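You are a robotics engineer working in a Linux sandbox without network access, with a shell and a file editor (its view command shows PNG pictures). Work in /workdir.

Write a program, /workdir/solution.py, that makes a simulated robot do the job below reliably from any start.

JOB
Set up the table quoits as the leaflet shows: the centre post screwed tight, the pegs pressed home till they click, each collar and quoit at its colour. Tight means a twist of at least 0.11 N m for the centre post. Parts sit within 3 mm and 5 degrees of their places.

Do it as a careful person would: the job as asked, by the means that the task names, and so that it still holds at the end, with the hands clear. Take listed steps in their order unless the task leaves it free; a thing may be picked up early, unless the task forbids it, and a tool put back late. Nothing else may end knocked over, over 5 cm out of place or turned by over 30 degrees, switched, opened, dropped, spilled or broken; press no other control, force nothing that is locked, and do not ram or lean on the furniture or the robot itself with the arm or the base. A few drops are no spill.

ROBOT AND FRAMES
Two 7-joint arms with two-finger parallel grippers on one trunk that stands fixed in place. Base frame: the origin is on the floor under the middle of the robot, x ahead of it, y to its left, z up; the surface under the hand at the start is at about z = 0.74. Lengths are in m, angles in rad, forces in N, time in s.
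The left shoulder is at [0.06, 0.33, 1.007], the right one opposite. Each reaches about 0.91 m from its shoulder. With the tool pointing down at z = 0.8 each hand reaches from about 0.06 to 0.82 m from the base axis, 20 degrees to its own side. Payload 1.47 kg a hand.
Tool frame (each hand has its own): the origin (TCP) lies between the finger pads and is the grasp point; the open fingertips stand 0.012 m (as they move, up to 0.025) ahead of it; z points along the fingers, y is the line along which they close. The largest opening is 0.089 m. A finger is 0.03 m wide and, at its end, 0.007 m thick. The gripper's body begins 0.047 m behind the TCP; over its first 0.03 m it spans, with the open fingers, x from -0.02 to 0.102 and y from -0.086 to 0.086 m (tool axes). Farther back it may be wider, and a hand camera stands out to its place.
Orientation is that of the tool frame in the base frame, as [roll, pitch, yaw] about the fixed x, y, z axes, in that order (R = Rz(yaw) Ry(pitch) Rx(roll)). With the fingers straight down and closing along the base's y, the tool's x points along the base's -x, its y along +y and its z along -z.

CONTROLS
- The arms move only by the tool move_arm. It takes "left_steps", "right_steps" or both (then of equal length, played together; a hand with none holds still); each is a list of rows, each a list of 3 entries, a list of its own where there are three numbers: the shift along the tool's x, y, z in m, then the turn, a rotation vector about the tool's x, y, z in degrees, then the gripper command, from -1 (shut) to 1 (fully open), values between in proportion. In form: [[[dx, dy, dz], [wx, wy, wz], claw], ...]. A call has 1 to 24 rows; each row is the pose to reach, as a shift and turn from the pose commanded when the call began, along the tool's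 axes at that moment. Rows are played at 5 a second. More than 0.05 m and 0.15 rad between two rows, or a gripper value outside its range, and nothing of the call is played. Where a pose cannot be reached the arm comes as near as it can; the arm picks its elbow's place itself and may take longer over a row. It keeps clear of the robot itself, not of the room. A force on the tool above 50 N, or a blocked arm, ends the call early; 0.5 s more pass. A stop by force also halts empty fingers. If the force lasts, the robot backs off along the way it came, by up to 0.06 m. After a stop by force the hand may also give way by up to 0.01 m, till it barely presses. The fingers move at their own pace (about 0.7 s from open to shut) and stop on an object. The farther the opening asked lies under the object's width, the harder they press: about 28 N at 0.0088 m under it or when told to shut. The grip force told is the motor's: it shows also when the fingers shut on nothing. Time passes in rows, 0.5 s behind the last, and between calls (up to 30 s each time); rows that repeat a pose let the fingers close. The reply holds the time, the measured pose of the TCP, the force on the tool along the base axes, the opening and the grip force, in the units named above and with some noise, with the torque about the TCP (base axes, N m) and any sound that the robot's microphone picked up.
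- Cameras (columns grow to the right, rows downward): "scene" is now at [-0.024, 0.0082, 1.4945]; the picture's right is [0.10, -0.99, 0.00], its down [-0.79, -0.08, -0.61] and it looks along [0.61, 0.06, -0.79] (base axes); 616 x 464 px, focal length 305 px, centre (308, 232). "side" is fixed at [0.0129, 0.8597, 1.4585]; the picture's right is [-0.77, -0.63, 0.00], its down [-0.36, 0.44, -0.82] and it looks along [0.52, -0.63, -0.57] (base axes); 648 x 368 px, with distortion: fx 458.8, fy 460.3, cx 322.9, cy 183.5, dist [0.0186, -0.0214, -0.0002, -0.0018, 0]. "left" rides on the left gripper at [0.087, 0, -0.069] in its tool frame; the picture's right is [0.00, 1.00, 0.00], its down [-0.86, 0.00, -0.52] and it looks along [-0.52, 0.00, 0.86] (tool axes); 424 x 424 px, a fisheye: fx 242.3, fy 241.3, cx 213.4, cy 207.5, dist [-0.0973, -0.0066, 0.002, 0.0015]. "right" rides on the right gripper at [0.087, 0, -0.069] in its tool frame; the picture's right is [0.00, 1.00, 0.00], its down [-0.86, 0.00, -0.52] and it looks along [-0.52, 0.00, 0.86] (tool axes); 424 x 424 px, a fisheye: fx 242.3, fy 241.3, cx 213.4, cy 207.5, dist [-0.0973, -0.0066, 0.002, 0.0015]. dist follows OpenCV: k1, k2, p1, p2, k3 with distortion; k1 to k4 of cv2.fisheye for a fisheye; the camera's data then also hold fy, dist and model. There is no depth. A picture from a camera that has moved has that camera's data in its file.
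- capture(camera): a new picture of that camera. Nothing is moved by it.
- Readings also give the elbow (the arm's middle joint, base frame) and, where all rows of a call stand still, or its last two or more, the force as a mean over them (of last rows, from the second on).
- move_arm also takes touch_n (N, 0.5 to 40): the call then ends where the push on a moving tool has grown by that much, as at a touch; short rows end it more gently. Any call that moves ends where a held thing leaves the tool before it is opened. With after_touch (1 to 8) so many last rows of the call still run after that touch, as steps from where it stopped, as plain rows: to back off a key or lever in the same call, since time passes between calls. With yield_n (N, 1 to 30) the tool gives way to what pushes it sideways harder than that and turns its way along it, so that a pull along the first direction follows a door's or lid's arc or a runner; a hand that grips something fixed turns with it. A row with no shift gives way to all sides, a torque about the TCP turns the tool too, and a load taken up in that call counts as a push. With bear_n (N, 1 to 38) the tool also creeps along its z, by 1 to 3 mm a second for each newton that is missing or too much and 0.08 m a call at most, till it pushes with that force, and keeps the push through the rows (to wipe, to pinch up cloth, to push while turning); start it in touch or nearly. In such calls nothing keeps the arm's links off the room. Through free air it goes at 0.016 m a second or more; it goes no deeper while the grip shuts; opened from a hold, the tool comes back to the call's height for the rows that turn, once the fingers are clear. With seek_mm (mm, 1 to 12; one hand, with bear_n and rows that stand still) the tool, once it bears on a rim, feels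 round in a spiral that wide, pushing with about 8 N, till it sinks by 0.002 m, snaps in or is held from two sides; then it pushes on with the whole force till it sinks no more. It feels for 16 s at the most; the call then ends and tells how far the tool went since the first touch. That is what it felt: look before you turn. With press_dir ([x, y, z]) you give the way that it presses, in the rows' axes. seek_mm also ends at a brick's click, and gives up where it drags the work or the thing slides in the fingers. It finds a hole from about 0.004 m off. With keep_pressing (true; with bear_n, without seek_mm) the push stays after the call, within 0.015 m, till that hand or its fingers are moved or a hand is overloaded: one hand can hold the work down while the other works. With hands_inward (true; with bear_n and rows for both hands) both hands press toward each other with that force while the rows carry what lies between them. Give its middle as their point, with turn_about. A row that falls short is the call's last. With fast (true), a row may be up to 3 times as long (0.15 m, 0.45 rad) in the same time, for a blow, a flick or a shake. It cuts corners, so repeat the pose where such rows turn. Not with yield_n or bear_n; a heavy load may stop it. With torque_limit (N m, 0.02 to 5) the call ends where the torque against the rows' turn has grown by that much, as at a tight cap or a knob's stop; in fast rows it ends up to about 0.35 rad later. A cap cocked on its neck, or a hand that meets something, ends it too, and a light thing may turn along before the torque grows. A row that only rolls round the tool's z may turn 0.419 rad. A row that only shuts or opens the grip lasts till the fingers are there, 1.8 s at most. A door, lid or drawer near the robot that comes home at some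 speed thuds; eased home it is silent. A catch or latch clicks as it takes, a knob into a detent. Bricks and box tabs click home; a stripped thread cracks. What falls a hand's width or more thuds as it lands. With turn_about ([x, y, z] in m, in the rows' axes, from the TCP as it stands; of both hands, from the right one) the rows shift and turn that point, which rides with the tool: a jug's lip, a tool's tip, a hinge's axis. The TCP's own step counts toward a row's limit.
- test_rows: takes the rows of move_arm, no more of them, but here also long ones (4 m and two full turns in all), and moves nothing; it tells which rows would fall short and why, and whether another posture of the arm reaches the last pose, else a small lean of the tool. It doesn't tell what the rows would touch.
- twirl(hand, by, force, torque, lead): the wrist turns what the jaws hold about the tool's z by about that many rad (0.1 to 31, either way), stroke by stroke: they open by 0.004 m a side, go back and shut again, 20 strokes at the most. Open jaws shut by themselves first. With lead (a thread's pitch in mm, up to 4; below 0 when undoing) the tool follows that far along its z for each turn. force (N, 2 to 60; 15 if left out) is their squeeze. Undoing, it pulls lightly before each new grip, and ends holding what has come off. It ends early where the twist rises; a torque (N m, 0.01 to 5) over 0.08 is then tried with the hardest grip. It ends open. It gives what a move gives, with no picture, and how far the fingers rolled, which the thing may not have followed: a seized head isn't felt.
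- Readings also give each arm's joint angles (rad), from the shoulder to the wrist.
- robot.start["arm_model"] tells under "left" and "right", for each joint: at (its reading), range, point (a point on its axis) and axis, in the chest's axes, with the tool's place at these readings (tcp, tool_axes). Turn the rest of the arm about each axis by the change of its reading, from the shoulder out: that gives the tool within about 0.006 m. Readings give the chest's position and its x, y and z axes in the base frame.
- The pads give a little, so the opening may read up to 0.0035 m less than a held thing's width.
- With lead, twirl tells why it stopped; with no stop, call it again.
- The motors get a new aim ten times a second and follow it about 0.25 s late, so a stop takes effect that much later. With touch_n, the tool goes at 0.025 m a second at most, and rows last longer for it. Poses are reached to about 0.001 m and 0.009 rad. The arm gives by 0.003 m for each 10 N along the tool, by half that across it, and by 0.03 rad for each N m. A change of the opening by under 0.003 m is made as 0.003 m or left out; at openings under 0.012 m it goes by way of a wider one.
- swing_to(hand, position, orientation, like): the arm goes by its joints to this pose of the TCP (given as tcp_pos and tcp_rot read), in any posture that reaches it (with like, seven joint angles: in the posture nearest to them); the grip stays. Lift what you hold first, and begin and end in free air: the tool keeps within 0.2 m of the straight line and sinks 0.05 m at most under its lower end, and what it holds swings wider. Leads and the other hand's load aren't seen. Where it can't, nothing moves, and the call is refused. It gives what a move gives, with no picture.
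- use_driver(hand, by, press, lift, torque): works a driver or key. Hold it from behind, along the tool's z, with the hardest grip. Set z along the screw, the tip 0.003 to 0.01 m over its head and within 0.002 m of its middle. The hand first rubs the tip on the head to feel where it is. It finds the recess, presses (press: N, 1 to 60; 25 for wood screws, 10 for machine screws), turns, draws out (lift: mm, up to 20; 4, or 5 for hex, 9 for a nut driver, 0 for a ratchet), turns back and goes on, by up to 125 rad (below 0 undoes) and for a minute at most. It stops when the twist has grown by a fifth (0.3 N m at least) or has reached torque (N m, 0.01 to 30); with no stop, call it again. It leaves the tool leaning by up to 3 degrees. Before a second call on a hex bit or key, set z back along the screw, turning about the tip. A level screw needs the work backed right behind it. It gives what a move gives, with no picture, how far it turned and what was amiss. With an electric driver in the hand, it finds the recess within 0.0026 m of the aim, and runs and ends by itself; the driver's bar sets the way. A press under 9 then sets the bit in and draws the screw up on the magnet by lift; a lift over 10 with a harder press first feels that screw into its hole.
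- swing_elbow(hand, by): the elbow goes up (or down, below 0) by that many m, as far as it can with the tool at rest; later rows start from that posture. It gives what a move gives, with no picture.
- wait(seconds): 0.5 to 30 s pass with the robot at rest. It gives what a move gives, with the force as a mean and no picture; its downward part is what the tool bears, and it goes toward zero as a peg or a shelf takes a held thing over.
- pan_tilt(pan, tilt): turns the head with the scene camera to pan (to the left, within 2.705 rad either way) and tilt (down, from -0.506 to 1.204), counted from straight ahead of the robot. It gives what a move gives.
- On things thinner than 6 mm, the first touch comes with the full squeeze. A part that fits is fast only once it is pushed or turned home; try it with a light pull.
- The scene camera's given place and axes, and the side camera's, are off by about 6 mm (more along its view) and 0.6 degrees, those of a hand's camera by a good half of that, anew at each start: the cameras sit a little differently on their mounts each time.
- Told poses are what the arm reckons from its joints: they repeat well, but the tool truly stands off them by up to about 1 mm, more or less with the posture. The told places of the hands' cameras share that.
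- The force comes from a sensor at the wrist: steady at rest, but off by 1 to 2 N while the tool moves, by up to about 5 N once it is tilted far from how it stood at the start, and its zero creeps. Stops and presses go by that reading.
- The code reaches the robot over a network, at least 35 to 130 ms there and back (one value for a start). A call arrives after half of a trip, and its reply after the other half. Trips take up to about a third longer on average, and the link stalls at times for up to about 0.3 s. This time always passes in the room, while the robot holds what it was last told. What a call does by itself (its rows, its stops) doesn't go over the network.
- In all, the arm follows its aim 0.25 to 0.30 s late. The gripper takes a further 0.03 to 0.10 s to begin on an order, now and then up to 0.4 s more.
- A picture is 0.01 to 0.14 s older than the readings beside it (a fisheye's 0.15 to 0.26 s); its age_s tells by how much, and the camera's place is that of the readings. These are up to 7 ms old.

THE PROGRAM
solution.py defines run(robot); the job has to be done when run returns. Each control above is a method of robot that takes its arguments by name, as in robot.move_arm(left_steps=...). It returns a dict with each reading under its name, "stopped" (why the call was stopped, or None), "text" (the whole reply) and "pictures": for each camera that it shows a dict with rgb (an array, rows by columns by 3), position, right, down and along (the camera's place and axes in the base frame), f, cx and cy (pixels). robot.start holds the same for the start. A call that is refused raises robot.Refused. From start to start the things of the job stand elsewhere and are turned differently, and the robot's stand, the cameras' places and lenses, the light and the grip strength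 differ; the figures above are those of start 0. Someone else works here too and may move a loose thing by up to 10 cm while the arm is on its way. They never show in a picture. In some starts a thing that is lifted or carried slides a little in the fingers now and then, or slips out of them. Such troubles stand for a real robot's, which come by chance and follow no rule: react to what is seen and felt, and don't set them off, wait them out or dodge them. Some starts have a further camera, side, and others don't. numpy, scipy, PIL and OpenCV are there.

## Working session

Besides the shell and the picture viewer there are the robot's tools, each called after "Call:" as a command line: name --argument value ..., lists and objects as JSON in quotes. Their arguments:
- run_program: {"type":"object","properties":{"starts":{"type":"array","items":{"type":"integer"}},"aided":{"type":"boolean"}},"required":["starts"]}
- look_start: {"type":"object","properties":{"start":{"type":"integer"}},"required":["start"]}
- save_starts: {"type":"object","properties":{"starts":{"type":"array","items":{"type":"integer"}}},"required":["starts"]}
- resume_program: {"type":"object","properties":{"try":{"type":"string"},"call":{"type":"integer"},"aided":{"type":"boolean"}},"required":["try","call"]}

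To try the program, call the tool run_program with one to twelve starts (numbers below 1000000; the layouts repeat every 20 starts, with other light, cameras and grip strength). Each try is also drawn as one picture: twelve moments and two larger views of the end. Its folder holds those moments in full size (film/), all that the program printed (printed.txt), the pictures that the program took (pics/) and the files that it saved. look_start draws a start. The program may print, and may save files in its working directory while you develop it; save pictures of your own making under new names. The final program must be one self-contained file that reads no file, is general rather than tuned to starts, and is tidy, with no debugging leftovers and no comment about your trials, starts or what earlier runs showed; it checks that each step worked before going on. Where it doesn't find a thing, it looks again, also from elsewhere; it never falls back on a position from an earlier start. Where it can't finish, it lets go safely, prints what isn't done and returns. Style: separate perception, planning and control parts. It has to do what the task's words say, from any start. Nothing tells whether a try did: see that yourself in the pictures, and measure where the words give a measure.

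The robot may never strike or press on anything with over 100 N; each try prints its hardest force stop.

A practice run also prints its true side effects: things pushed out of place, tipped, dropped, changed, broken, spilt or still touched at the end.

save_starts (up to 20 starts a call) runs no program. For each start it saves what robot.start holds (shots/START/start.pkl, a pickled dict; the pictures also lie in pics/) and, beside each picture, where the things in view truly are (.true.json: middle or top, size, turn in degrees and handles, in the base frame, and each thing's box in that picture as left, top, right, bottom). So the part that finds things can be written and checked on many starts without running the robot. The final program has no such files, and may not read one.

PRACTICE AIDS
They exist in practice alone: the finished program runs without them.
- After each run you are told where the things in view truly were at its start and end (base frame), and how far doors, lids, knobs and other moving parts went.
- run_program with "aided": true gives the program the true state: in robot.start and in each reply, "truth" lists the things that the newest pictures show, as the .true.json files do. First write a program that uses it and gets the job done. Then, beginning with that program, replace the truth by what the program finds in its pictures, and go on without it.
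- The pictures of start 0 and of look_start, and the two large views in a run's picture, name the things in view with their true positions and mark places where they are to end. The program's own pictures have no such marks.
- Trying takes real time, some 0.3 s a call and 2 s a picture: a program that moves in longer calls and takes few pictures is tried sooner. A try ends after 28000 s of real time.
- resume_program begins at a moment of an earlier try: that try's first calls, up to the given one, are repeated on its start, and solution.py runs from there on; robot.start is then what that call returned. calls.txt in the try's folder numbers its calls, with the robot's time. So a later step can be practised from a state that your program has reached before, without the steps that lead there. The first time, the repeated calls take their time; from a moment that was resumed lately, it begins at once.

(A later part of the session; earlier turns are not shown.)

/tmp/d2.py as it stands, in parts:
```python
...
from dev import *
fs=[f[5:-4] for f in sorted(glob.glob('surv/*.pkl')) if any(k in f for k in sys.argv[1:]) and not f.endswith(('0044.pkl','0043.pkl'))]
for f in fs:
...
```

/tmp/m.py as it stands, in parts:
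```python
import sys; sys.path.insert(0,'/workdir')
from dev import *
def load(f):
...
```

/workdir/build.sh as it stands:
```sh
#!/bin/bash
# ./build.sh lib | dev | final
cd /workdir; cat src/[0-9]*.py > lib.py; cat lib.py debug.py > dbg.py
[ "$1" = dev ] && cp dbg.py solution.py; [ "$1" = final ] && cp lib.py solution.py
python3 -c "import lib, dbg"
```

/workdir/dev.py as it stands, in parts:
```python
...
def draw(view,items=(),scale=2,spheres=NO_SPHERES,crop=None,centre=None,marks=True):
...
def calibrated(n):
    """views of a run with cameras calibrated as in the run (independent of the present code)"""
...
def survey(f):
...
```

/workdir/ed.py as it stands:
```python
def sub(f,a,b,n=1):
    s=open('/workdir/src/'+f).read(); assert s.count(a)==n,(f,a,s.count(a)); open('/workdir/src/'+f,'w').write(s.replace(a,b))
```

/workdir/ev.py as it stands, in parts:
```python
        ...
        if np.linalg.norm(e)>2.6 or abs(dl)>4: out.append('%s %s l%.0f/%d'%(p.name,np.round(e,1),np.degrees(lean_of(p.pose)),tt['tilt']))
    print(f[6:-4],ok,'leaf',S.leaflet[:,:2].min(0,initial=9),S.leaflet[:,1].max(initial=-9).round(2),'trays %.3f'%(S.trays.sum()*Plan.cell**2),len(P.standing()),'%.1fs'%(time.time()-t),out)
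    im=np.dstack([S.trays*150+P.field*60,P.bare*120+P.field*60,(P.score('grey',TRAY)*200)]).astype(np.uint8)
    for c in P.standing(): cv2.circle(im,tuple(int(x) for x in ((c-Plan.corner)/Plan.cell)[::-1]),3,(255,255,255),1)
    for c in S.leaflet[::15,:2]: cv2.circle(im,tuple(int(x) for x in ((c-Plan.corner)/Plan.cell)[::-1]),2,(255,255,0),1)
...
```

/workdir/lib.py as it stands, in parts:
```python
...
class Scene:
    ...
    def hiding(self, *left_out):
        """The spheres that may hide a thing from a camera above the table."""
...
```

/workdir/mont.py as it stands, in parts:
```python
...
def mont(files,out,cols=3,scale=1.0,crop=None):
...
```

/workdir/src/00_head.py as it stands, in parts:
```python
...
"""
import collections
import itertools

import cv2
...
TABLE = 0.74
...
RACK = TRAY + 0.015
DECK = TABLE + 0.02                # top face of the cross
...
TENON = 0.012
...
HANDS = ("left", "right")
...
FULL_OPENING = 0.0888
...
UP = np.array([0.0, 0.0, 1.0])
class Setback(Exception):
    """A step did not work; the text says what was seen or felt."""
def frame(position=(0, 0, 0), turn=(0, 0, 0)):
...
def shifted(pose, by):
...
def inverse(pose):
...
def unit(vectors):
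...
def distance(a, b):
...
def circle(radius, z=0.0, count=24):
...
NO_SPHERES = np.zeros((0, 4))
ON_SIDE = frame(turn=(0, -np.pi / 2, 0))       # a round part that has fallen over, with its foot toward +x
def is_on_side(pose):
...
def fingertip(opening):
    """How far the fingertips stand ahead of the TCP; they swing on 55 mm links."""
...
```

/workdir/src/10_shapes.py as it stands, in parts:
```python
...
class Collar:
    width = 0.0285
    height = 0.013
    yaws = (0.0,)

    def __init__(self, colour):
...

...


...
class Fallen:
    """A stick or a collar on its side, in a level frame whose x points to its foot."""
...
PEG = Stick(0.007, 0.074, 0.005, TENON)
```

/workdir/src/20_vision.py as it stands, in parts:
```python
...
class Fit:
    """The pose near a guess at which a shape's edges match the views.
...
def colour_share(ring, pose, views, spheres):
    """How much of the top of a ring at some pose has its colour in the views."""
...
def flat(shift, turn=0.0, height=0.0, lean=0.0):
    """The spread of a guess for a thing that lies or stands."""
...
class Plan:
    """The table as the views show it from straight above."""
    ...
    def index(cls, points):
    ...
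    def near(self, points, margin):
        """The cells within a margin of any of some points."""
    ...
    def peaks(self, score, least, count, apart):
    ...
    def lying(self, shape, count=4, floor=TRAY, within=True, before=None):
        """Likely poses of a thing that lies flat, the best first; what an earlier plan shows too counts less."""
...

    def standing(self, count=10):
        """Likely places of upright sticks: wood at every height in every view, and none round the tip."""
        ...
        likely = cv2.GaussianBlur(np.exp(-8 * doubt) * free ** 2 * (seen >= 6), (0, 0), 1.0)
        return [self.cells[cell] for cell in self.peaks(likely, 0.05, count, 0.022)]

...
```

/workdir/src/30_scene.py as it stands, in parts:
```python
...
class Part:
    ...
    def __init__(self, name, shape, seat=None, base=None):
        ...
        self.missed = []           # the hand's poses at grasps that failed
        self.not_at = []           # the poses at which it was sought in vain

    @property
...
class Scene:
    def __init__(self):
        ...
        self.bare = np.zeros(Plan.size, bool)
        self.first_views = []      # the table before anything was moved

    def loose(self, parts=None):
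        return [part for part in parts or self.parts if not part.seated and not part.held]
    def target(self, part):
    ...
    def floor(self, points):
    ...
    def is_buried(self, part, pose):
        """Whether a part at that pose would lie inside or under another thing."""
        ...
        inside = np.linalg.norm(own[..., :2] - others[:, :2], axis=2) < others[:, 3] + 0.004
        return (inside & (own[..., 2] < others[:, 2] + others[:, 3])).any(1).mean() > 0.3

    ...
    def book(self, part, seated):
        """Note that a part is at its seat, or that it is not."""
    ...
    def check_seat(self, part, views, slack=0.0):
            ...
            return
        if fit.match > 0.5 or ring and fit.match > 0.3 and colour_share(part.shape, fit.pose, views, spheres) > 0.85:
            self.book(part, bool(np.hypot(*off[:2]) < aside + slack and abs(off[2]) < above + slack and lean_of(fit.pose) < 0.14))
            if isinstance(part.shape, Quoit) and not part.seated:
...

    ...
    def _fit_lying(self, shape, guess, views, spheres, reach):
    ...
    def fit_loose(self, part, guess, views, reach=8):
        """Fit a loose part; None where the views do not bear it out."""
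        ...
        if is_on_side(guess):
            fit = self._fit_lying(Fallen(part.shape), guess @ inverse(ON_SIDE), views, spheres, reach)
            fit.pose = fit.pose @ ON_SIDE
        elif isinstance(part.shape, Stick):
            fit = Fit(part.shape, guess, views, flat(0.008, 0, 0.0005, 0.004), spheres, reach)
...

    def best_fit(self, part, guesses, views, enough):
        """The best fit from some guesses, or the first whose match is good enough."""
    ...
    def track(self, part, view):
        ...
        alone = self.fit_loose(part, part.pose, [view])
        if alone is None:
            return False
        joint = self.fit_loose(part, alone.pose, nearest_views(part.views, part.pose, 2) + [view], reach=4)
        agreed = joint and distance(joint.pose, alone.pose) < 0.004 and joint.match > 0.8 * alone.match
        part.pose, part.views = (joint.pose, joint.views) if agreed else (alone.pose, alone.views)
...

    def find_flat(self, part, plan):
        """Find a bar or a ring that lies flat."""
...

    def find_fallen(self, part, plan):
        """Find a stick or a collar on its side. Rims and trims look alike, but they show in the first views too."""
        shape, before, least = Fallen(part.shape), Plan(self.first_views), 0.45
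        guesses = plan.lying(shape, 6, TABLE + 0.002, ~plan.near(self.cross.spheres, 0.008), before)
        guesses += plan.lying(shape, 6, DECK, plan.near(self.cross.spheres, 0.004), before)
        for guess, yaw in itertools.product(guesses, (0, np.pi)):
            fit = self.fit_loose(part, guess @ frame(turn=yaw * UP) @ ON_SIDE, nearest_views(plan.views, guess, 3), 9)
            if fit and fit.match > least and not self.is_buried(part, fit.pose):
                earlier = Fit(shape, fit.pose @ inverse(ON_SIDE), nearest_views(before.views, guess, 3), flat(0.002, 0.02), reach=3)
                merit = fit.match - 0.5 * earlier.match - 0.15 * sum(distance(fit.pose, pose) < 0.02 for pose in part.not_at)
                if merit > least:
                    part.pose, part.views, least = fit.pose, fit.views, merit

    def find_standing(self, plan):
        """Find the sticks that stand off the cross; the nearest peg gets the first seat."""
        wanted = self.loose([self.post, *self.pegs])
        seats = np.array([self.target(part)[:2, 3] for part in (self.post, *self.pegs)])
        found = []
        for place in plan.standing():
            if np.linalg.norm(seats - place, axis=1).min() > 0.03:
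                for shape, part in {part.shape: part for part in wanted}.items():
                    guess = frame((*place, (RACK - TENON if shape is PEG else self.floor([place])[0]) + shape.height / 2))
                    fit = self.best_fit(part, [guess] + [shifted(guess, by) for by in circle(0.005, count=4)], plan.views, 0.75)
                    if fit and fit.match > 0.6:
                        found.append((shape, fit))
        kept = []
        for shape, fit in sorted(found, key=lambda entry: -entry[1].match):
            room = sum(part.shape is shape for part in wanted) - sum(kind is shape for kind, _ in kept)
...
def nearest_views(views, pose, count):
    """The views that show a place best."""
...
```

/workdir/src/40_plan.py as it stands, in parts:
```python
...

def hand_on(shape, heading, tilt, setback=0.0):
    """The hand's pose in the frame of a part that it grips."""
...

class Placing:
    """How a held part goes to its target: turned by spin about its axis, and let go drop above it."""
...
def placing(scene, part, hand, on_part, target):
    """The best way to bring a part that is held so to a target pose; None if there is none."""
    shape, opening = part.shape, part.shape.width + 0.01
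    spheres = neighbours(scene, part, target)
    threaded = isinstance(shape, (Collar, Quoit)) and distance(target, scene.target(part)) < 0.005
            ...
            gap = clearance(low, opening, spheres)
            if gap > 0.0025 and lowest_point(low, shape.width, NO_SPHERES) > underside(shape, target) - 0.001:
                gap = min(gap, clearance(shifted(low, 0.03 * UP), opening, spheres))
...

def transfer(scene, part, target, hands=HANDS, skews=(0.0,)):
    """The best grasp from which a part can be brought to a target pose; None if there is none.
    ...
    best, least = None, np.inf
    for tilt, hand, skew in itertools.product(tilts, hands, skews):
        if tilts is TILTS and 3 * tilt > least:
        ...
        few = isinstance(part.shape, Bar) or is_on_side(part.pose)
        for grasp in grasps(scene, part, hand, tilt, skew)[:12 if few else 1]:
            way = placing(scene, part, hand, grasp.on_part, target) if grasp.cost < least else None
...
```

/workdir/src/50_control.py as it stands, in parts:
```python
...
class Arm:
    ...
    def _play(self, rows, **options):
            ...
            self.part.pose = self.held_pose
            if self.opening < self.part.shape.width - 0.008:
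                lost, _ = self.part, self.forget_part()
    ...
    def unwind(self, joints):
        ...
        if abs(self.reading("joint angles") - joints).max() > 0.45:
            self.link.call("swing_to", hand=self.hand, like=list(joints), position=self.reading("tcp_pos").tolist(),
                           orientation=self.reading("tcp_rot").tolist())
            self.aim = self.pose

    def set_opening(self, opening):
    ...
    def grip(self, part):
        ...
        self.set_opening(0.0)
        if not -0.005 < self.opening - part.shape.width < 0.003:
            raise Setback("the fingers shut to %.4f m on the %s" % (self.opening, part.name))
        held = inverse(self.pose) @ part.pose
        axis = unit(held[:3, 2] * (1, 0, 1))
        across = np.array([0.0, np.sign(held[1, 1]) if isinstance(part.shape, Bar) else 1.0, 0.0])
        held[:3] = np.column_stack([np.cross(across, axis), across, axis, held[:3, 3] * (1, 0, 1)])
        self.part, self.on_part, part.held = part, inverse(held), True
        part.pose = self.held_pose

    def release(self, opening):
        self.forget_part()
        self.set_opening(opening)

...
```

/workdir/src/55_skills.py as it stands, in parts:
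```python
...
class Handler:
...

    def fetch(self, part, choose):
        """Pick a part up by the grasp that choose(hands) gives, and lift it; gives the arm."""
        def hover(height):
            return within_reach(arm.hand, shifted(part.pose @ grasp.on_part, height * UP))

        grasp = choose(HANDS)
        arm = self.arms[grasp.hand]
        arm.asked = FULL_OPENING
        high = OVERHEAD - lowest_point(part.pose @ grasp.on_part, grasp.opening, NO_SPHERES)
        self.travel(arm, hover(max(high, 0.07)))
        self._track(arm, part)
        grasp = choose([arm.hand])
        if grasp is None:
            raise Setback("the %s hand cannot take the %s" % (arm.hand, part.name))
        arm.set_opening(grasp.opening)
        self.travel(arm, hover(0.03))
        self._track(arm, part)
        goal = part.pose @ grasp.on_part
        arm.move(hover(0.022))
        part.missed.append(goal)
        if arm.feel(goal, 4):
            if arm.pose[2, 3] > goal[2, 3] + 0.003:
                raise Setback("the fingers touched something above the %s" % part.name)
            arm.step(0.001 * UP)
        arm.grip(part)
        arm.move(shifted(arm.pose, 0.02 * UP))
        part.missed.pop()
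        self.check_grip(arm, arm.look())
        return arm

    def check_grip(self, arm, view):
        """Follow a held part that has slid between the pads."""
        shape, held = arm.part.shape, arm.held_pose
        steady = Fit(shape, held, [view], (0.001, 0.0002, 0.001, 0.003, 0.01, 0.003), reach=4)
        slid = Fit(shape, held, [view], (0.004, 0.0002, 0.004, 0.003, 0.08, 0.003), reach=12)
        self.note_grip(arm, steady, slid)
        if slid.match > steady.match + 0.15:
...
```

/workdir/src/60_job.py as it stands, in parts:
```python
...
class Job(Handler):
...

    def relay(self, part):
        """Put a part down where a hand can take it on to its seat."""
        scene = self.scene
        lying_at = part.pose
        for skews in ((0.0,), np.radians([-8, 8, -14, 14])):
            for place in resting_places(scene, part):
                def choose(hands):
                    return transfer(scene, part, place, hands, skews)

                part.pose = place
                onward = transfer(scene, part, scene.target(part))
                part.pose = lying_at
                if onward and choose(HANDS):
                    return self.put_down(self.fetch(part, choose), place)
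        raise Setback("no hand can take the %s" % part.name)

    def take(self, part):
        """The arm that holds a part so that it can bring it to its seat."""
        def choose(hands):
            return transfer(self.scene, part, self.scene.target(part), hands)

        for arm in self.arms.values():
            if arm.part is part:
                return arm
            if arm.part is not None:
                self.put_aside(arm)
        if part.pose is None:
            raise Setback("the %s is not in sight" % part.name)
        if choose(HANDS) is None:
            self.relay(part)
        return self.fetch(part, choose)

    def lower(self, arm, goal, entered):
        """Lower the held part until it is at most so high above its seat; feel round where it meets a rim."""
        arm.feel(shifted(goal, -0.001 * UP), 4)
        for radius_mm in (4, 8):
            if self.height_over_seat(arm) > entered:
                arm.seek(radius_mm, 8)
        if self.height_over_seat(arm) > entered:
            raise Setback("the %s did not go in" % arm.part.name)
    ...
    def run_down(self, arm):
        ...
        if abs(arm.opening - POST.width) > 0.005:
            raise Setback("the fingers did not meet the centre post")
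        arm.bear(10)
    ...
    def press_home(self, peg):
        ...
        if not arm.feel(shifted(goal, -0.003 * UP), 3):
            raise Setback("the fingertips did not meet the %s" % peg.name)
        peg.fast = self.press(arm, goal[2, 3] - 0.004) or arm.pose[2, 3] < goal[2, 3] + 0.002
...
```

```bash
cd /workdir; cat > /tmp/e3.py <<'EOF'
import sys; sys.path.insert(0,'/workdir')
from ed import sub
# ---- scene
sub('30_scene.py','(own[..., 2] < others[:, 2] + others[:, 3])','(own[..., 2] < others[:, 2] + others[:, 3] + 0.004)')
sub('30_scene.py','''            fit = self._fit_lying(Fallen(part.shape), guess @ inverse(ON_SIDE), views, spheres, reach)
            fit.pose = fit.pose @ ON_SIDE
''','''            fits = [self._fit_lying(Fallen(part.shape), guess @ inverse(ON_SIDE) @ frame(turn=yaw * UP), views, spheres, reach)
                    for yaw in ((0, np.pi) if isinstance(part.shape, Stick) else (0,))]
            fit = max(fits, key=lambda fit: fit.match)
            fit.pose = fit.pose @ ON_SIDE
''')
s=open('/workdir/src/30_scene.py').read()
a=s.index('    def find_fallen(self'); b=s.index('        kept = []')
s=s[:a]+'''    def find_fallen(self, part, plan):
        """Find a stick or a collar on its side. Rims and trims look alike, but they show in the first views too."""
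        shape, before, least = Fallen(part.shape), Plan(self.first_views), 0.4
        guesses = plan.lying(shape, 10, TABLE + 0.002, ~plan.near(self.cross.spheres, 0.008), before)
        guesses += plan.lying(shape, 10, DECK, plan.near(self.cross.spheres, 0.004), before)
        for guess in guesses:
            fit = self.fit_loose(part, guess @ ON_SIDE, nearest_views(plan.views, guess, 3), 9)
            if fit and fit.merit > least and not self.is_buried(part, fit.pose):
                earlier = Fit(shape, fit.pose @ inverse(ON_SIDE), nearest_views(before.views, guess, 3), flat(0.002, 0.02), reach=3)
                merit = self.trust(fit) - 0.3 * earlier.match
                if merit > least:
                    part.pose, part.views, least = fit.pose, fit.views, merit

    def find_standing(self, plan):
        """Find the sticks that stand off the cross; the nearest peg gets the first seat."""
        wanted = self.loose([self.post, *self.pegs])
        seats = np.array([self.target(part)[:2, 3] for part in (self.post, *self.pegs)])
        found = []
        for place in plan.standing():
            if np.linalg.norm(seats - place, axis=1).min() > 0.03:
                for shape, part in {part.shape: part for part in wanted}.items():
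                    guess = frame((*place, (RACK - TENON if shape is PEG else self.floor([place])[0]) + shape.height / 2))
                    fit = self.best_fit(part, [guess] + [shifted(guess, by) for by in circle(0.005, count=4)], plan.views, 0.75)
                    if fit and self.trust(fit) > 0.5:
                        found.append((shape, fit))
'''+s[b:]
s=s.replace("for shape, fit in sorted(found, key=lambda entry: -entry[1].match):","for shape, fit in sorted(found, key=lambda entry: -entry[1].merit):")
s=s.replace('''    def find_flat(self''','''    def trust(self, fit):
        """The merit of a fit, less for each time that a closer look has found nothing there."""
        return fit.merit - 0.12 * sum(distance(fit.pose, pose) < 0.02 for pose in self.mirages)

    def find_flat(self''')
s=s.replace("        self.not_at = []           # the poses at which it was sought in vain\n","")
s=s.replace("        self.first_views = []      # the table before anything was moved\n","        self.first_views = []      # the table before anything was moved\n        self.mirages = []          # the poses at which a part was sought in vain\n")
s=s.replace('''        if alone is None:
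            return False
''','''        if alone is None:
            self.mirages.append(part.pose)
            return False
''')
open('/workdir/src/30_scene.py','w').write(s)

# ---- planning
s=open('/workdir/src/40_plan.py').read()
a=s.index('def hand_on('); b=s.index('class Placing')
s=s[:a]+'''def span(shape, on_part):
    """How wide a part is between the pads of a hand that has this pose in its frame."""
    return shape.height if abs(on_part[2, 1]) > 0.7 else shape.width


def hand_on(shape, heading, tilt, setback=0.0, width=None):
    """The hand's pose in the frame of a part that it grips."""
    turned = hand_pose((0, 0, 0), heading, tilt)
    if isinstance(shape, Stick):
        return frame((0, 0, shape.height / 2 - 0.021)) @ turned @ frame((0, 0, -0.006))
    # A low part is taken as far down as the lowest corner of the pads allows.
    depth = min(shape.height / 2 - 0.001, 0.009)
    behind = min(0.015, max(depth * np.tan(np.pi / 4 - tilt), 0.0012 / np.tan(tilt + 1e-6))) + setback
    corner = (-behind * np.cos(heading), -behind * np.sin(heading), -depth)
    return frame(corner) @ turned @ frame((0.015, 0, -fingertip(width or shape.width)))


def skewed(options, shape):
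    """The holds also with the pads leaning against the part's sides."""
    pads = frame((0, 0, fingertip(shape.width) - 0.008))
    return [(on_part @ pads @ frame(turn=(skew, 0, 0)) @ inverse(pads), cost + 8 * abs(skew))
            for on_part, cost in options for skew in np.radians([0, -8, 8, -14, 14])]


def fallen_holds(shape, tilt, rough):
    """Holds across a fallen part near its top; the rough ones are anywhere along it, or from end to end."""
    def hold(along, heading, *details):
        return inverse(ON_SIDE) @ frame((along, 0, 0)) @ hand_on(Fallen(shape), heading, tilt, *details)

    if not rough:
        return [(hold(-max(shape.height / 2 - 0.019, 0), heading), 0.0) for heading in (0, np.pi)]
    options = skewed([(hold(along, heading), 20 * abs(along)) for heading in (0, np.pi)
                      for along in np.linspace(-0.5, 0.5, 7) * (shape.height - shape.tenon)], shape)
    if tilt == 0 and shape.height < FULL_OPENING - 0.012:
        options += [(hold(0, heading, setback, shape.height), 2.0)
                    for heading in (-np.pi / 2, np.pi / 2) for setback in (-0.012, -0.006, 0, 0.006, 0.012)]
    return options


def holds(part, tilt, rough):
    """The hand's possible poses in the frame of a part, each with a cost. Rough ones only serve to move it."""
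    shape = part.shape
    if is_on_side(part.pose):
        return fallen_holds(shape, tilt, rough)
    if isinstance(shape, Bar):
        options = [(hand_on(shape, heading, tilt, setback), 20 * setback) for heading in (0, np.pi) for setback in (0.041, 0.05, 0.06)]
        return skewed(options, shape) if rough else options
    return [(hand_on(shape, heading, tilt, setback), 0.0) for heading in HEADINGS for setback in ((0.005, 0.01) if rough else (0,))]


class Grasp:
    def __init__(self, hand, on_part, opening, cost):
        self.hand, self.on_part, self.opening, self.cost = hand, on_part, opening, cost


def grasps(scene, part, hand, tilt, rough):
    """The ways of a hand to take a part at that tilt, the best first."""
    spheres = neighbours(scene, part, part.pose)
    found = []
    for on_part, cost in holds(part, tilt, rough):
        pose, width = part.pose @ on_part, span(part.shape, on_part)
        cost += max(strain(hand, pose), strain(hand, shifted(pose, 0.05 * UP)))
        cost += sum(2.0 for failed in part.missed if np.allclose(failed[:3], pose[:3], atol=0.3) and distance(failed, pose) < 0.015)
        if not np.isfinite(cost):
            continue
        for play in (0.012, 0.007):
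            opening = width + play
            rise = max(0.0, 0.0008 - floor_gap(scene, pose, width, opening))
            raised = shifted(pose, rise * UP)
            gap = min(clearance(shifted(raised, up * UP), opening, spheres) for up in (0, 0.03))
            total = cost + crowding(gap, 0.012) + 4 * rise / 0.003 + 60 * (0.012 - play)
            if np.isfinite(total) and rise < part.pose[2, 3] - underside(part.shape, part.pose) - 0.002:
                found.append(Grasp(hand, inverse(part.pose) @ raised, opening, total))
    return sorted(found, key=lambda grasp: grasp.cost)


def can_be_taken(scene, part, rough):
    return any(grasps(scene, part, hand, tilt, rough) for tilt in TILTS for hand in HANDS)


def in_the_way(scene, part):
    """The nearest loose part beside this one that can be put elsewhere; None if there is none."""
    def gap(other):
        return np.linalg.norm(part.spheres[:, None, :3] - other.spheres[:, :3], axis=2).min()

    movable = [other for other in scene.loose() if other is not part and other.pose is not None
               and (is_on_side(other.pose) or not isinstance(other.shape, Stick))]
    return next((other for other in sorted(movable, key=gap) if gap(other) < 0.04
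                 and any(can_be_taken(scene, other, rough) for rough in (False, True))), None)


'''+s[b:]
s=s.replace('''    shape, opening = part.shape, part.shape.width + 0.01
    spheres = neighbours(scene, part, target)''','''    shape, width = part.shape, span(part.shape, on_part)
    spheres, opening = neighbours(scene, part, target), width + 0.01''')
s=s.replace("lowest_point(low, shape.width, NO_SPHERES)","lowest_point(low, width, NO_SPHERES)")
s=s.replace("def transfer(scene, part, target, hands=HANDS, skews=(0.0,)):","def transfer(scene, part, target, hands=HANDS, rough=False):")
s=s.replace("for tilt, hand, skew in itertools.product(tilts, hands, skews):","for tilt, hand in itertools.product(tilts, hands):")
s=s.replace("grasps(scene, part, hand, tilt, skew)[:12 if few else 1]","grasps(scene, part, hand, tilt, rough)[:12 if few else 1]")
open('/workdir/src/40_plan.py','w').write(s)
sub('10_shapes.py','''    height = 0.013
    yaws''','''    height = 0.013
    tenon = 0.0
    yaws''')

# ---- control
sub('50_control.py','if self.opening < self.part.shape.width - 0.008:','if self.opening < span(self.part.shape, self.on_part) - 0.008:')
sub('50_control.py','''        if not -0.005 < self.opening - part.shape.width < 0.003:
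            raise Setback("the fingers shut to %.4f m on the %s" % (self.opening, part.name))
        held = inverse(self.pose) @ part.pose
        axis = unit(held[:3, 2] * (1, 0, 1))
        across = np.array([0.0, np.sign(held[1, 1]) if isinstance(part.shape, Bar) else 1.0, 0.0])
        held[:3] = np.column_stack([np.cross(across, axis), across, axis, held[:3, 3] * (1, 0, 1)])
''','''        held = inverse(self.pose) @ part.pose
        width = span(part.shape, inverse(held))
        if not -0.005 < self.opening - width < 0.003:
            raise Setback("the fingers shut to %.4f m on the %s" % (self.opening, part.name))
        if width == part.shape.width:
            axis = unit(held[:3, 2] * (1, 0, 1))
            across = np.array([0.0, np.sign(held[1, 1]) if isinstance(part.shape, Bar) else 1.0, 0.0])
            held[:3, :3] = np.column_stack([np.cross(across, axis), across, axis])
        held[1, 3] = 0.0
''')
sub('50_control.py','''            self.link.call("swing_to", hand=self.hand, like=list(joints), position=self.reading("tcp_pos").tolist(),
                           orientation=self.reading("tcp_rot").tolist())
            self.aim = self.pose
''','''            with contextlib.suppress(Setback):
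                self.link.call("swing_to", hand=self.hand, like=list(joints), position=self.reading("tcp_pos").tolist(),
                               orientation=self.reading("tcp_rot").tolist())
            self.aim = self.pose
''')
sub('00_head.py','import collections\n','import collections\nimport contextlib\n')

# ---- skills
s=open('/workdir/src/55_skills.py').read()
a=s.index('    def fetch(self'); b=s.index('    def check_grip(')
s=s[:a]+'''    def fetch(self, part, choose):
        """Pick a part up by the grasp that choose(hands) gives, and lift it.

        Gives the arm, or None where a closer look at the part calls for another plan.
        """
        def hover(height):
            return within_reach(arm.hand, shifted(part.pose @ grasp.on_part, height * UP))

        grasp = choose(HANDS)
        arm = self.arms[grasp.hand]
        arm.asked = FULL_OPENING
        high = OVERHEAD - lowest_point(part.pose @ grasp.on_part, grasp.opening, NO_SPHERES)
        self.travel(arm, hover(max(high, 0.07)))
        self._track(arm, part)
        grasp = choose([arm.hand])
        if grasp is None:
            return None
        arm.set_opening(grasp.opening)
        self.travel(arm, hover(0.03))
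        self._track(arm, part)
        goal = part.pose @ grasp.on_part
        if not np.allclose(goal[:3, :3], arm.pose[:3, :3], atol=0.3):
            return None
        arm.move(hover(0.022))
        part.missed.append(goal)
        if arm.feel(goal, 4):
            if arm.pose[2, 3] > goal[2, 3] + 0.003:
                raise Setback("the fingers touched something above the %s" % part.name)
            arm.step(0.001 * UP)
        arm.grip(part)
        arm.move(shifted(arm.pose, 0.02 * UP))
        part.missed.pop()
        self.check_grip(arm, arm.look())
        return arm

'''+s[b:]
open('/workdir/src/55_skills.py','w').write(s)

# ---- job
s=open('/workdir/src/60_job.py').read()
a=s.index('    def relay(self'); b=s.index('    def lower(')
s=s[:a]+'''    def relay(self, part):
        """Put a part down where a hand can take it on to its seat, or else clear away what lies beside it."""
        scene, lying_at = self.scene, part.pose
        for rough in (False, True):
            for place in resting_places(scene, part) if can_be_taken(scene, part, rough) else []:
                def choose(hands):
                    return transfer(scene, part, place, hands, rough)

                part.pose = place
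                onward = transfer(scene, part, scene.target(part))
                part.pose = lying_at
                if onward and choose(HANDS):
                    arm = self.fetch(part, choose)
                    return arm and self.put_down(arm, place)
        other = in_the_way(scene, part)
        if other is None or any(can_be_taken(scene, part, rough) for rough in (False, True)):
            raise Setback("no hand can take the %s" % part.name)
        self.relay(other)

    def take(self, part):
        """The arm that holds a part so that it can bring it to its seat."""
        def choose(hands):
            return transfer(self.scene, part, self.scene.target(part), hands)

        for arm in self.arms.values():
            if arm.part is not None and (arm.part is not part or not placing(self.scene, part, arm.hand, arm.on_part, self.scene.target(part))):
                self.put_aside(arm)
        if part.pose is None:
            raise Setback("the %s is not in sight" % part.name)
        for _ in range(6):
            if part.held:
                return self.holder(part)
            if choose(HANDS):
                self.fetch(part, choose)
            else:
                self.relay(part)
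        raise Setback("the %s does not come to hand" % part.name)

'''+s[b:]
open('/workdir/src/60_job.py','w').write(s)
EOF
python3 /tmp/e3.py; ./build.sh lib; cat > /tmp/d3.py <<'EOF'
import sys; sys.path.insert(0,'/workdir'); sys.path.insert(0,'/tmp')
from dev import *
from m import load
for f in sys.argv[1:]:
    S=load(f); out=[]
    for p in S.loose():
        if p.pose is not None and is_on_side(p.pose):
            t=time.time(); d=transfer(S,p,S.target(p)) is not None
            how='direct' if d else 'relay' if can_be_taken(S,p,False) else 'rough' if can_be_taken(S,p,True) else 'clear '+str(getattr(in_the_way(S,p),'name',None))
            if how=='rough':
                g=min((g for t_ in TILTS for h in HANDS for g in grasps(S,p,h,t_,True)),key=lambda g:g.cost); how+=' w%.0f c%.1f'%(span(p.shape,g.on_part)*1e3,g.cost)
            out.append('%s(%d,%d,%d) %s %.0fs'%(p.name[:4],*(p.pose[:3,3]*1e3),how,time.time()-t))
    print(f,'; '.join(out))
EOF
sed -i 's/if any(k in f for k in sys.argv\[1:\])/if any(k in f for k in sys.argv[1:])/' /tmp/d2.py
A="022_44_0101 022_45_0100 022_45_0231 022_45_0359 022_46_0096 022_46_0280 022_46_0341 022_47_0097 022_47_0316 022_47_0371"; B="023_48_0216 023_49_0145 023_49_0260 023_50_0103 023_50_0144 023_51_0216 023_52_0216"
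(python3 /tmp/d2.py $A > /tmp/o1.txt 2>&1 &  python3 /tmp/d2.py $B > /tmp/o2.txt 2>&1; wait); cat /tmp/o1.txt /tmp/o2.txt; python3 /tmp/d3.py $A $B
```

```text
44_0101 7 15s centre post(675,148,749)F e1
45_0100 7 15s centre post(718,219,748)F e5
45_0231 7 13s peg for red(716,25,747)F e392
45_0359 7 19s peg for yellow(716,25,747)F e75; peg for red(632,449,755)F e1
46_0096 7 14s centre post(702,226,749)F e1
46_0280 7 4s 
46_0341 7 19s peg for yellow(740,344,747)F e1; peg for red(617,134,770)F e128
47_0097 7 16s centre post(699,197,753)F e5
47_0316 7 12s peg for red(650,216,751)F e153
47_0371 7 4s red collar(612,166,746) e147
48_0216 7 26s peg for green(552,345,755)F e1; peg for yellow(678,612,747)F e2; peg for red(836,295,747)F e252
49_0145 7 27s centre post(676,173,749)F e1; peg for yellow(641,137,747)F e232; peg for red(596,362,762)F e2
49_0260 7 32s centre post(676,173,749)F e1; peg for green(544,394,755)F e2; peg for yellow(641,137,747)F e227; peg for red(596,359,762)F e1
50_0103 7 13s peg for red(788,374,747)F e98
50_0144 7 18s peg for yellow(768,394,767)F e24; peg for red(794,375,747)F e49
51_0216 7 29s peg for blue(671,356,755)F e62; peg for green(639,407,755)F e1; peg for yellow(784,352,752)F e3; peg for red(803,211,746)F e3
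52_0216 7 28s peg for green(548,427,755)F e2; peg for yellow(647,377,755)F e2; peg for red(750,332,747)F e115
022_44_0101 cent(675,148,749) relay 0s
022_45_0100 cent(718,219,748) relay 0s
022_45_0231 peg (716,25,747) relay 0s
022_45_0359 peg (716,25,747) relay 0s; peg (632,449,755) rough w14 c1.6 0s
022_46_0096 cent(702,226,749) relay 0s
022_46_0280 
022_46_0341 peg (740,344,747) direct 0s; peg (617,134,770) direct 0s
022_47_0097 cent(699,197,753) relay 0s
022_47_0316 peg (650,216,751) relay 0s
022_47_0371 
023_48_0216 peg (552,345,755) direct 0s; peg (678,612,747) relay 0s; peg (836,295,747) clear None 0s
023_49_0145 cent(676,173,749) relay 0s; peg (641,137,747) rough w14 c3.6 1s; peg (596,362,762) rough w14 c8.0 0s
023_49_0260 cent(676,173,749) relay 0s; peg (544,394,755) rough w14 c1.6 1s; peg (641,137,747) rough w14 c3.6 1s; peg (596,359,762) rough w74 c5.8 0s
023_50_0103 peg (788,374,747) clear upper bar 1s
023_50_0144 peg (768,394,767) relay 0s; peg (794,375,747) clear upper bar 1s
023_51_0216 peg (671,356,755) rough w74 c2.9 1s; peg (639,407,755) relay 0s; peg (784,352,752) relay 0s; peg (803,211,746) clear None 0s
023_52_0216 peg (548,427,755) rough w74 c2.2 1s; peg (647,377,755) relay 0s; peg (750,332,747) rough w14 c7.2 1s
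```

```bash
cd /workdir; cat > /tmp/h2.py <<'EOF'
import sys; sys.path.insert(0,'/workdir'); sys.path.insert(0,'/tmp')
from dev import *
from m import load
for f in ['022_46_0280','022_47_0371']:
    S=load(f); _,vs,T,first=survey(f); print(f,S.cross.pose[:3,3],[(np.round(t['centre'],3).tolist(),t['tilt']) for t in T if t['name']=='peg'])
    for p in [S.post,*S.pegs]:
        fit=Fit(p.shape,p.pose,nearest_views(vs,p.pose,4),flat(.002),S.hiding(p),3)
        print('  ',p.name,p.seated,p.pose[:3,3],'%.2f %.2f %d'%(fit.match,fit.merit,fit.expected))
EOF
python3 /tmp/h2.py
```

```text
022_46_0280 [0.6037 0.0986 0.75  ] [([0.645, 0.515, 0.788], 0), ([0.645, 0.465, 0.788], 0), ([0.645, 0.415, 0.788], 0)]
   centre post True [0.6037 0.0986 0.802 ] 0.61 0.60 471
   peg for blue False [0.6036 0.0893 0.7881] 0.62 0.58 120
   peg for green False [0.6451 0.4146 0.7886] 0.93 0.89 368
   peg for yellow False [0.6448 0.4647 0.7889] 0.94 0.88 371
   peg for red False [0.644  0.5142 0.7889] 0.85 0.80 311
022_47_0371 [0.6077 0.0534 0.75  ] [([0.607, -0.037, 0.785], 0), ([0.645, 0.415, 0.788], 0), ([0.645, 0.365, 0.788], 0)]
   centre post True [0.6077 0.0534 0.802 ] 0.51 0.46 504
   peg for blue True [ 0.6094 -0.0366  0.785 ] 0.78 0.76 245
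   peg for green False [0.602  0.0338 0.788 ] 0.26 0.26 193
   peg for yellow False [0.6473 0.366  0.7881] 0.64 0.64 373
   peg for red False [0.6467 0.4165 0.7883] 0.64 0.60 369
```

```bash
cd /workdir; python3 - <<'EOF'
import sys; sys.path.insert(0,'/workdir')
from ed import sub
sub('30_scene.py','''        seats = np.array([self.target(part)[:2, 3] for part in (self.post, *self.pegs)])
        found = []
        for place in plan.standing():
            if np.linalg.norm(seats - place, axis=1).min() > 0.03:
                for shape, part in {part.shape: part for part in wanted}.items():
                    guess = frame((*place, (RACK - TENON if shape is PEG else self.floor([place])[0]) + shape.height / 2))
                    fit = self.best_fit(part, [guess] + [shifted(guess, by) for by in circle(0.005, count=4)], plan.views, 0.75)
                    if fit and self.trust(fit) > 0.5:
                        found.append((shape, fit))
''','''        found = []
        for place in plan.standing(~plan.near(self.cross.spheres, 0.025)):
            for shape, part in {part.shape: part for part in wanted}.items():
                guess = frame((*place, (RACK - TENON if shape is PEG else self.floor([place])[0]) + shape.height / 2))
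                fit = self.best_fit(part, [guess] + [shifted(guess, by) for by in circle(0.005, count=4)], plan.views, 0.75)
                if fit and self.trust(fit) > 0.5:
                    found.append((shape, fit))
''')
sub('20_vision.py','def standing(self, count=10):','def standing(self, within, count=10):')
sub('20_vision.py','self.peaks(likely, 0.05, count, 0.022)','self.peaks(likely * within, 0.05, count, 0.022)')
EOF
./build.sh lib; sed -i 's/len(P.standing())/len(P.standing(True))/; s/for c in P.standing():/for c in P.standing(True):/' ev.py; cat > /tmp/h3.py <<'EOF'
import sys; sys.path.insert(0,'/workdir'); sys.path.insert(0,'/tmp')
from dev import *
R={}
for f in [f[5:-4] for f in sorted(glob.glob('surv/022*.pkl')) if not f.endswith('0044.pkl')]:
    S,vs,T,first=survey(f)
    for p in [S.post,*S.pegs]:
        if p.base.seated:
            fit=Fit(p.shape,S.target(p),nearest_views(vs,S.target(p),3),flat(0.002,0,0.005,0.05),S.hiding(p,S.cross,S.upper),7)
            R.setdefault((p.shape is PEG,p.seated),[]).append('%d/%d'%(100*fit.match,100*fit.merit))
for k,v in R.items(): print('peg,seated',k,' '.join(sorted(v)))
EOF
python3 /tmp/h3.py; grep -hE "seated (peg|centre)" runs/021_*/trace.txt | awk '{for(i=1;i<=NF;i++) if($i ~ /^m[01]/) printf "%s%s ", ($4=="centre"?"P":""), substr($i,2,4)}' | tr ' ' '\n' | sort | tr '\n' ' '
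```

```text
peg,seated (False, False) 22/17 29/19 30/23 33/25 36/26 45/44
peg,seated (False, True) 49/41 53/41 53/49 57/46 59/58 62/61 67/61 67/64 70/70 71/66 71/68 91/87 91/88 92/88 93/89 93/89
peg,seated (True, False) 18/16 22/18 23/20 23/21 24/23 25/16 25/23 26/17 27/15 27/24 27/26 28/13 28/25 28/25 29/14 29/28 30/29 30/30 30/9 32/29 32/30 33/32 34/32 34/32 35/32 35/34 35/35 36/33 38/26 39/28 40/24 42/37 43/39 44/36 45/34 46/28 48/45 52/44 52/45 53/45 54/43 55/54
peg,seated (True, True) 71/65 75/69 77/73 81/78 81/80 82/81 83/82 84/82 85/82 87/83 89/83 95/92 96/93 96/94 97/93 98/92 98/92 98/93 98/95 99/94 99/95 99/95
0.71 0.72 0.80 0.80 0.82 0.82 0.84 0.90 0.95 0.96 0.98 0.98 0.98 0.99 0.99 0.99 0.99 0.99 0.99 1.00 1.00 1.00 1.00 1.00 P0.86 P0.89 P0.90 P0.91 P0.91 P0.92 
```

```bash
cd /workdir; python3 - <<'EOF'
import sys; sys.path.insert(0,'/workdir')
from ed import sub
sub('30_scene.py','''        if fit.match > 0.5 or ring and fit.match > 0.3 and colour_share(part.shape, fit.pose, views, spheres) > 0.85:
''','''        # Wood shows poorly on wood, so it takes clear evidence to change the belief about a stick.
        needed = 0.65 if isinstance(part.shape, Stick) and not part.seated else 0.47
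        if fit.match > needed or ring and fit.match > 0.3 and colour_share(part.shape, fit.pose, views, spheres) > 0.85:
''')
sub('60_job.py','''            raise Setback("the fingertips did not meet the %s" % peg.name)''','''            self.scene.book(peg, False)
            raise Setback("the fingertips did not meet the %s" % peg.name)''')
sub('60_job.py','''            raise Setback("the fingers did not meet the centre post")''','''            self.scene.book(self.scene.post, False)
            raise Setback("the fingers did not meet the centre post")''')
EOF
grep -H "SLIDE" runs/02[0-2]_*/trace.txt | sed 's/runs\///; s/\/trace.txt//' | awk '{k=$1; sub(/:.*/,"",k); n[k]++} END{for(k in n) print k,n[k]}' | sort | tr '\n' ';'; echo; grep -c "PRESS_HOME" runs/02[0-2]_*/trace.txt | grep -v ":0"; grep -H "SLIDE" runs/021_*/trace.txt | sed 's/runs\///; s/\/trace.txt//; s/  */ /g' | grep -E "F \[ ?-?[01]\.[0-9]* +-?[01]\.[0-9]* +-?[01]\.[0-9]* ?\]" | cut -c1-100 | head -50; grep -h "left the fingers" runs/0[12]*_*/trace.txt | wc -l;  grep -H "left the fingers" runs/0[12]*_*/trace.txt
```

```text
020_start34 5;020_start35 3;021_start36 1;021_start37 3;021_start38 1;021_start39 5;021_start43 4;022_start45 3;022_start46 2;022_start47 1;
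runs/021_start39/trace.txt:1
runs/021_start43/trace.txt:1
5
runs/012_start0/trace.txt:48 t106 SETBACK the upper bar left the fingers
runs/014_start23/trace.txt:298 t459 SETBACK the peg left the fingers
runs/020_start35/trace.txt:227 t436 SETBACK the peg for yellow left the fingers
runs/021_start37/trace.txt:56 t132 SETBACK the upper bar left the fingers
runs/022_start46/trace.txt:382 t754 SETBACK the peg for yellow left the fingers
```

```bash
cd /workdir; grep -H "SLIDE" runs/02[0-2]_*/trace.txt | sed 's/runs\///; s/\/trace.txt//; s/  */ /g; s/start//' | cut -c1-110; grep -h " held " runs/021_start39/trace.txt runs/021_start43/trace.txt | sed 's/  */ /g; s/ at .*//' | grep -E "peg|post" | head -40
```

```text
020_34:54 t135 SLIDE upper bar [-0.4 0.6 -0.7 2.2] F [0.0, 0.0, -0.9]
020_34:55 t139 SLIDE upper bar [-0.5 0.8 0.2 4.8] F [-0.1, 0.1, -1.1]
020_34:56 t142 SLIDE upper bar [-0.7 0.1 -1.5 -0. ] F [0.1, 0.4, 0.5]
020_34:232 t441 SLIDE peg for green [-0. -0.1 0.4 0.7] F [-4.0, -0.9, 10.1]
020_34:330 t627 SLIDE upper bar [-0.7 0.5 6.6 4.8] F [-0.2, -0.1, -2.4]
020_35:85 t190 SLIDE centre post [-0.1 -1. -1.3 -0.5] F [-1.8, 3.7, 8.8]
020_35:204 t392 SLIDE peg for green [ 0.5 -1. 2.6 -0.4] F [0.2, -0.4, -0.3]
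020_35:207 t411 SLIDE peg for green [ 1.2 -1.1 2.3 2.7] F [-1.1, 2.1, 7.1]
021_36:458 t824 SLIDE green quoit [-0.4 -0.6 0. 0.8] F [0.4, -1.5, 0.3]
021_37:85 t199 SLIDE upper bar [ 0.8 0.7 -0.4 0.8] F [-0.3, -0.5, -0.7]
021_37:445 t772 SLIDE green quoit [-1. 0.7 3.1 3.7] F [-1.1, -0.3, -0.2]
021_37:450 t778 SLIDE green quoit [1. 0.6 0.6 0.7] F [-1.0, 0.1, 0.3]
021_38:247 t432 SLIDE peg for yellow [-1.1 0.4 -0.4 1.3] F [-0.2, -0.6, 9.0]
021_39:201 t391 SLIDE peg for green [ 5.6 -0.7 -3.8 2.8] F [0.1, 0.1, -0.2]
021_39:214 t409 SLIDE peg for green [ 5.6 -0.8 -4.2 0.8] F [0.4, 0.0, 14.2]
021_39:218 t414 SLIDE peg for green [ 5.7 -0.4 -5.4 -0.9] F [-1.4, 0.4, 25.6]
021_39:219 t416 SLIDE peg for green [ 1.7 0.3 -21.2 16.5] F [-1.4, 2.1, 9.1]
021_39:496 t880 SLIDE red quoit [ 0. -0.8 0.5 0.9] F [0.7, -0.9, -1.1]
021_43:236 t420 SLIDE peg for yellow [-0.5 0.8 0.3 1. ] F [-0.1, 0.3, 16.6]
021_43:265 t460 SLIDE peg for red [-0.6 -0.1 -0.5 -1.2] F [0.6, -0.5, 17.8]
021_43:266 t461 SLIDE peg for red [-0.4 0.4 -6.4 2.2] F [0.9, 0.0, 12.2]
021_43:449 t755 SLIDE red quoit [ 0.2 0.4 -0.4 1.8] F [-0.5, -0.7, -0.1]
022_45:66 t169 SLIDE upper bar [-0. -0.2 0.1 -0.5] F [1.2, -0.1, 7.0]
022_45:302 t627 SLIDE peg for green [ 5.1 0.3 -5.8 3.9] F [0.3, -0.1, 0.6]
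022_45:319 t649 SLIDE peg for green [ 4.9 -0.1 -5.6 2. ] F [-0.3, 0.3, 14.6]
022_46:153 t329 SLIDE centre post [ 1.6 0.2 0.6 -0.2] F [-1.3, -0.3, 0.0]
022_46:411 t821 SLIDE peg for yellow [1.6 0.4 0. 0.7] F [-0.2, 1.7, -1.1]
022_47:276 t557 SLIDE peg for blue [0.5 0.1 1.4 0.1] F [0.7, 0.1, 16.9]
75 t169 held centre post [0.1 0.2 0.2] r0.1 m0.90/73 | [-0.7 0.1 0.9] r0.8 m0.90/72 true [ 1. -0.2 -0.9 0.8]
77 t174 held centre post [-0. 0.4 0.3] r0.1 m0.91/75 | [-1.7 0.3 1.8] r1.4 m0.91/75 true [ 1. -0.2 -0.9 0.8]
79 t176 held centre post [-0.1 0.4 0.2] r0.1 m0.80/74 | [-1.3 0.3 1.3] r1.2 m0.79/75 true [ 1. -0.2 -0.9 0.8]
162 t331 held peg for blue [ 0.5 -0. 0.1] r0.2 m0.97/35 | [ 0.3 -0.1 0.3] r0.6 m0.94/36 true []
165 t338 held peg for blue [ 0. 0.3 -0. ] r0.1 m0.87/39 | [-2.8 0.3 2.4] r2.6 m0.86/44 true []
168 t342 held peg for blue [ 0.2 0.2 -0. ] r0.2 m0.62/39 | [-2.2 0.3 2.1] r2.3 m0.73/45 true []
198 t383 held peg for green [ 0.7 -0.1 -0. ] r0.3 m0.81/32 | [ 1.5 -0.1 -0.7] r-0.1 m0.81/32 true [ 1.2 -0.2 0. -0.2]
200 t389 held peg for green [0.1 0.2 0.3] r0.1 m0.54/35 | [-4.5 0.4 4.2] r3.4 m0.78/41 true [ 1.2 -0.2 0. -0.2]
205 t396 held peg for green [ 0.5 0. -0.2] r0.3 m0.88/40 | [ 0. 0.1 -2.8] r4.1 m0.79/42 true [ 5.6 -0.7 -3.8 2.8]
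247 t456 held peg for yellow [ 0.9 -0.1 -0.6] r0.5 m0.85/34 | [ 0.9 -0.1 -0.7] r0.8 m0.91/32 true [ 1.4 -0.1 -1.1 -0.1]
250 t463 held peg for yellow [-0.1 0.4 -0.3] r0.4 m0.97/38 | [-2.4 0.3 1.6] r2.5 m0.95/44 true [ 1.4 -0.1 -1.1 -0.1]
255 t470 held peg for yellow [ 0.5 0.4 -0.5] r0.6 m0.90/39 | [-2.7 0.3 2.1] r3.7 m0.88/43 true [ 1.4 -0.1 -1.1 -0.1]
278 t502 held peg for red [ 0.5 0.1 -0.3] r0.3 m0.92/38 | [ 0.5 0.1 -0.3] r0.5 m0.92/38 true [ 1.5 -0.3 -0.2 -0.1]
280 t508 held peg for red [0.1 0.4 0. ] r0.2 m0.80/40 | [-2.1 0.4 1.9] r2.2 m0.89/45 true [ 1.5 -0.3 -0.2 -0.1]
285 t514 held peg for red [ 0.3 0.3 -0.1] r0.2 m0.82/39 | [-1.3 0.3 1.3] r1.8 m0.82/45 true [ 1.5 -0.3 -0.2 -0.1]
76 t161 held centre post [-0.1 -0.5 0.2] r-0.3 m0.97/75 | [ 0.6 -0.5 -0.4] r-1.1 m0.96/75 true [0.1 0.5 0. 1. ]
78 t166 held centre post [-0.9 -0.3 -0.1] r-0.4 m0.90/73 | [-0.8 -0.3 -0.2] r-0.6 m0.92/73 true [0.1 0.5 0. 1. ]
80 t168 held centre post [-0.5 -0.3 0.2] r-0.2 m0.89/72 | [-0.8 -0.3 0.5] r-0.0 m0.89/72 true [0.1 0.5 0. 1. ]
165 t318 held peg for blue [ 0.1 -0.2 0.5] r-0.0 m0.94/36 | [-1.1 -0.2 1.6] r1.0 m0.95/37 true []
168 t325 held peg for blue [-0.5 -0.1 0.3] r-0.3 m0.91/35 | [-1.2 -0.1 0.9] r0.1 m0.91/35 true []
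170 t327 held peg for blue [-0.6 -0.1 -0.1] r-0.1 m0.86/35 | [-1.5 -0.1 0.7] r0.5 m0.89/36 true []
193 t358 held peg for green [-0.1 -0.1 -0.1] r0.1 m0.82/33 | [-1. -0.1 0.7] r0.7 m0.82/33 true [-1.4 0.4 0.8 -0.4]
195 t363 held peg for green [-0.9 -0.1 -0.7] r-0.2 m0.94/33 | [-0.5 -0.1 -1. ] r-0.6 m0.97/32 true [-1.4 0.4 0.8 -0.4]
198 t367 held peg for green [-0.7 0. -0.5] r-0.2 m0.79/29 | [-0.4 -0. -3.7] r2.8 m0.72/29 true [-1.4 0.4 0.8 -0.4]
224 t402 held peg for yellow [ 0.1 -0.2 0.2] r0.0 m0.81/36 | [-0.8 -0.2 0.9] r0.7 m0.80/35 true [-0.8 -0.2 1.1 -0.7]
227 t409 held peg for yellow [-0.5 -0.1 -0.4] r-0.0 m0.94/35 | [-1.5 -0.1 0.4] r0.7 m0.92/38 true [-0.8 -0.2 1.1 -0.7]
229 t411 held peg for yellow [-0.6 -0.1 -0.4] r-0.1 m0.89/35 | [-1.4 -0.1 0.3] r0.6 m0.86/35 true [-0.8 -0.2 1.1 -0.7]
252 t440 held peg for red [ 0.1 -0.1 0.1] r0.0 m0.89/36 | [-0.4 -0.1 0.5] r0.4 m0.89/37 true [-0.3 0.8 1.2 -0.7]
254 t446 held peg for red [-0.5 -0.2 0. ] r-0.1 m0.94/35 | [-1.3 -0.2 0.7] r0.4 m0.94/36 true [-0.3 0.8 1.2 -0.7]
256 t448 held peg for red [ 0.1 -0.1 0.2] r-0.0 m0.91/35 | [-0.1 -0.1 0.4] r0.1 m0.89/35 true [-0.3 0.8 1.2 -0.7]
```

```bash
cd /workdir; cat > /tmp/i.py <<'EOF'
import sys; sys.path.insert(0,'/workdir')
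from dev import *
ims=[]
for n,calls in (('021_39',(198,200,205,168)),('022_45',(299,301,306)),('020_35',(201,203,206))):
    V=calibrated(n)
    for c in calls:
        c=min(V,key=lambda k:abs(k-c)); v=V[c]
        t=min((t for t in v.truth if t['name']=='peg'),key=lambda t:np.linalg.norm(t['centre']-v.tool[:3,3]))
        pose=frame(t['centre']); ok=distance(pose,v.tool)<.04
        im=draw(v,[(PEG,pose)] if ok else [],3,crop=70,centre=v.tool[:3,3]); cv2.putText(im,'%s %d'%(n,c),(5,20),0,.6,(255,255,255),2); ims.append(im)
mont(ims,'/tmp/m.png',4,0.75)
EOF
python3 /tmp/i.py
```

```text
(no output)
```

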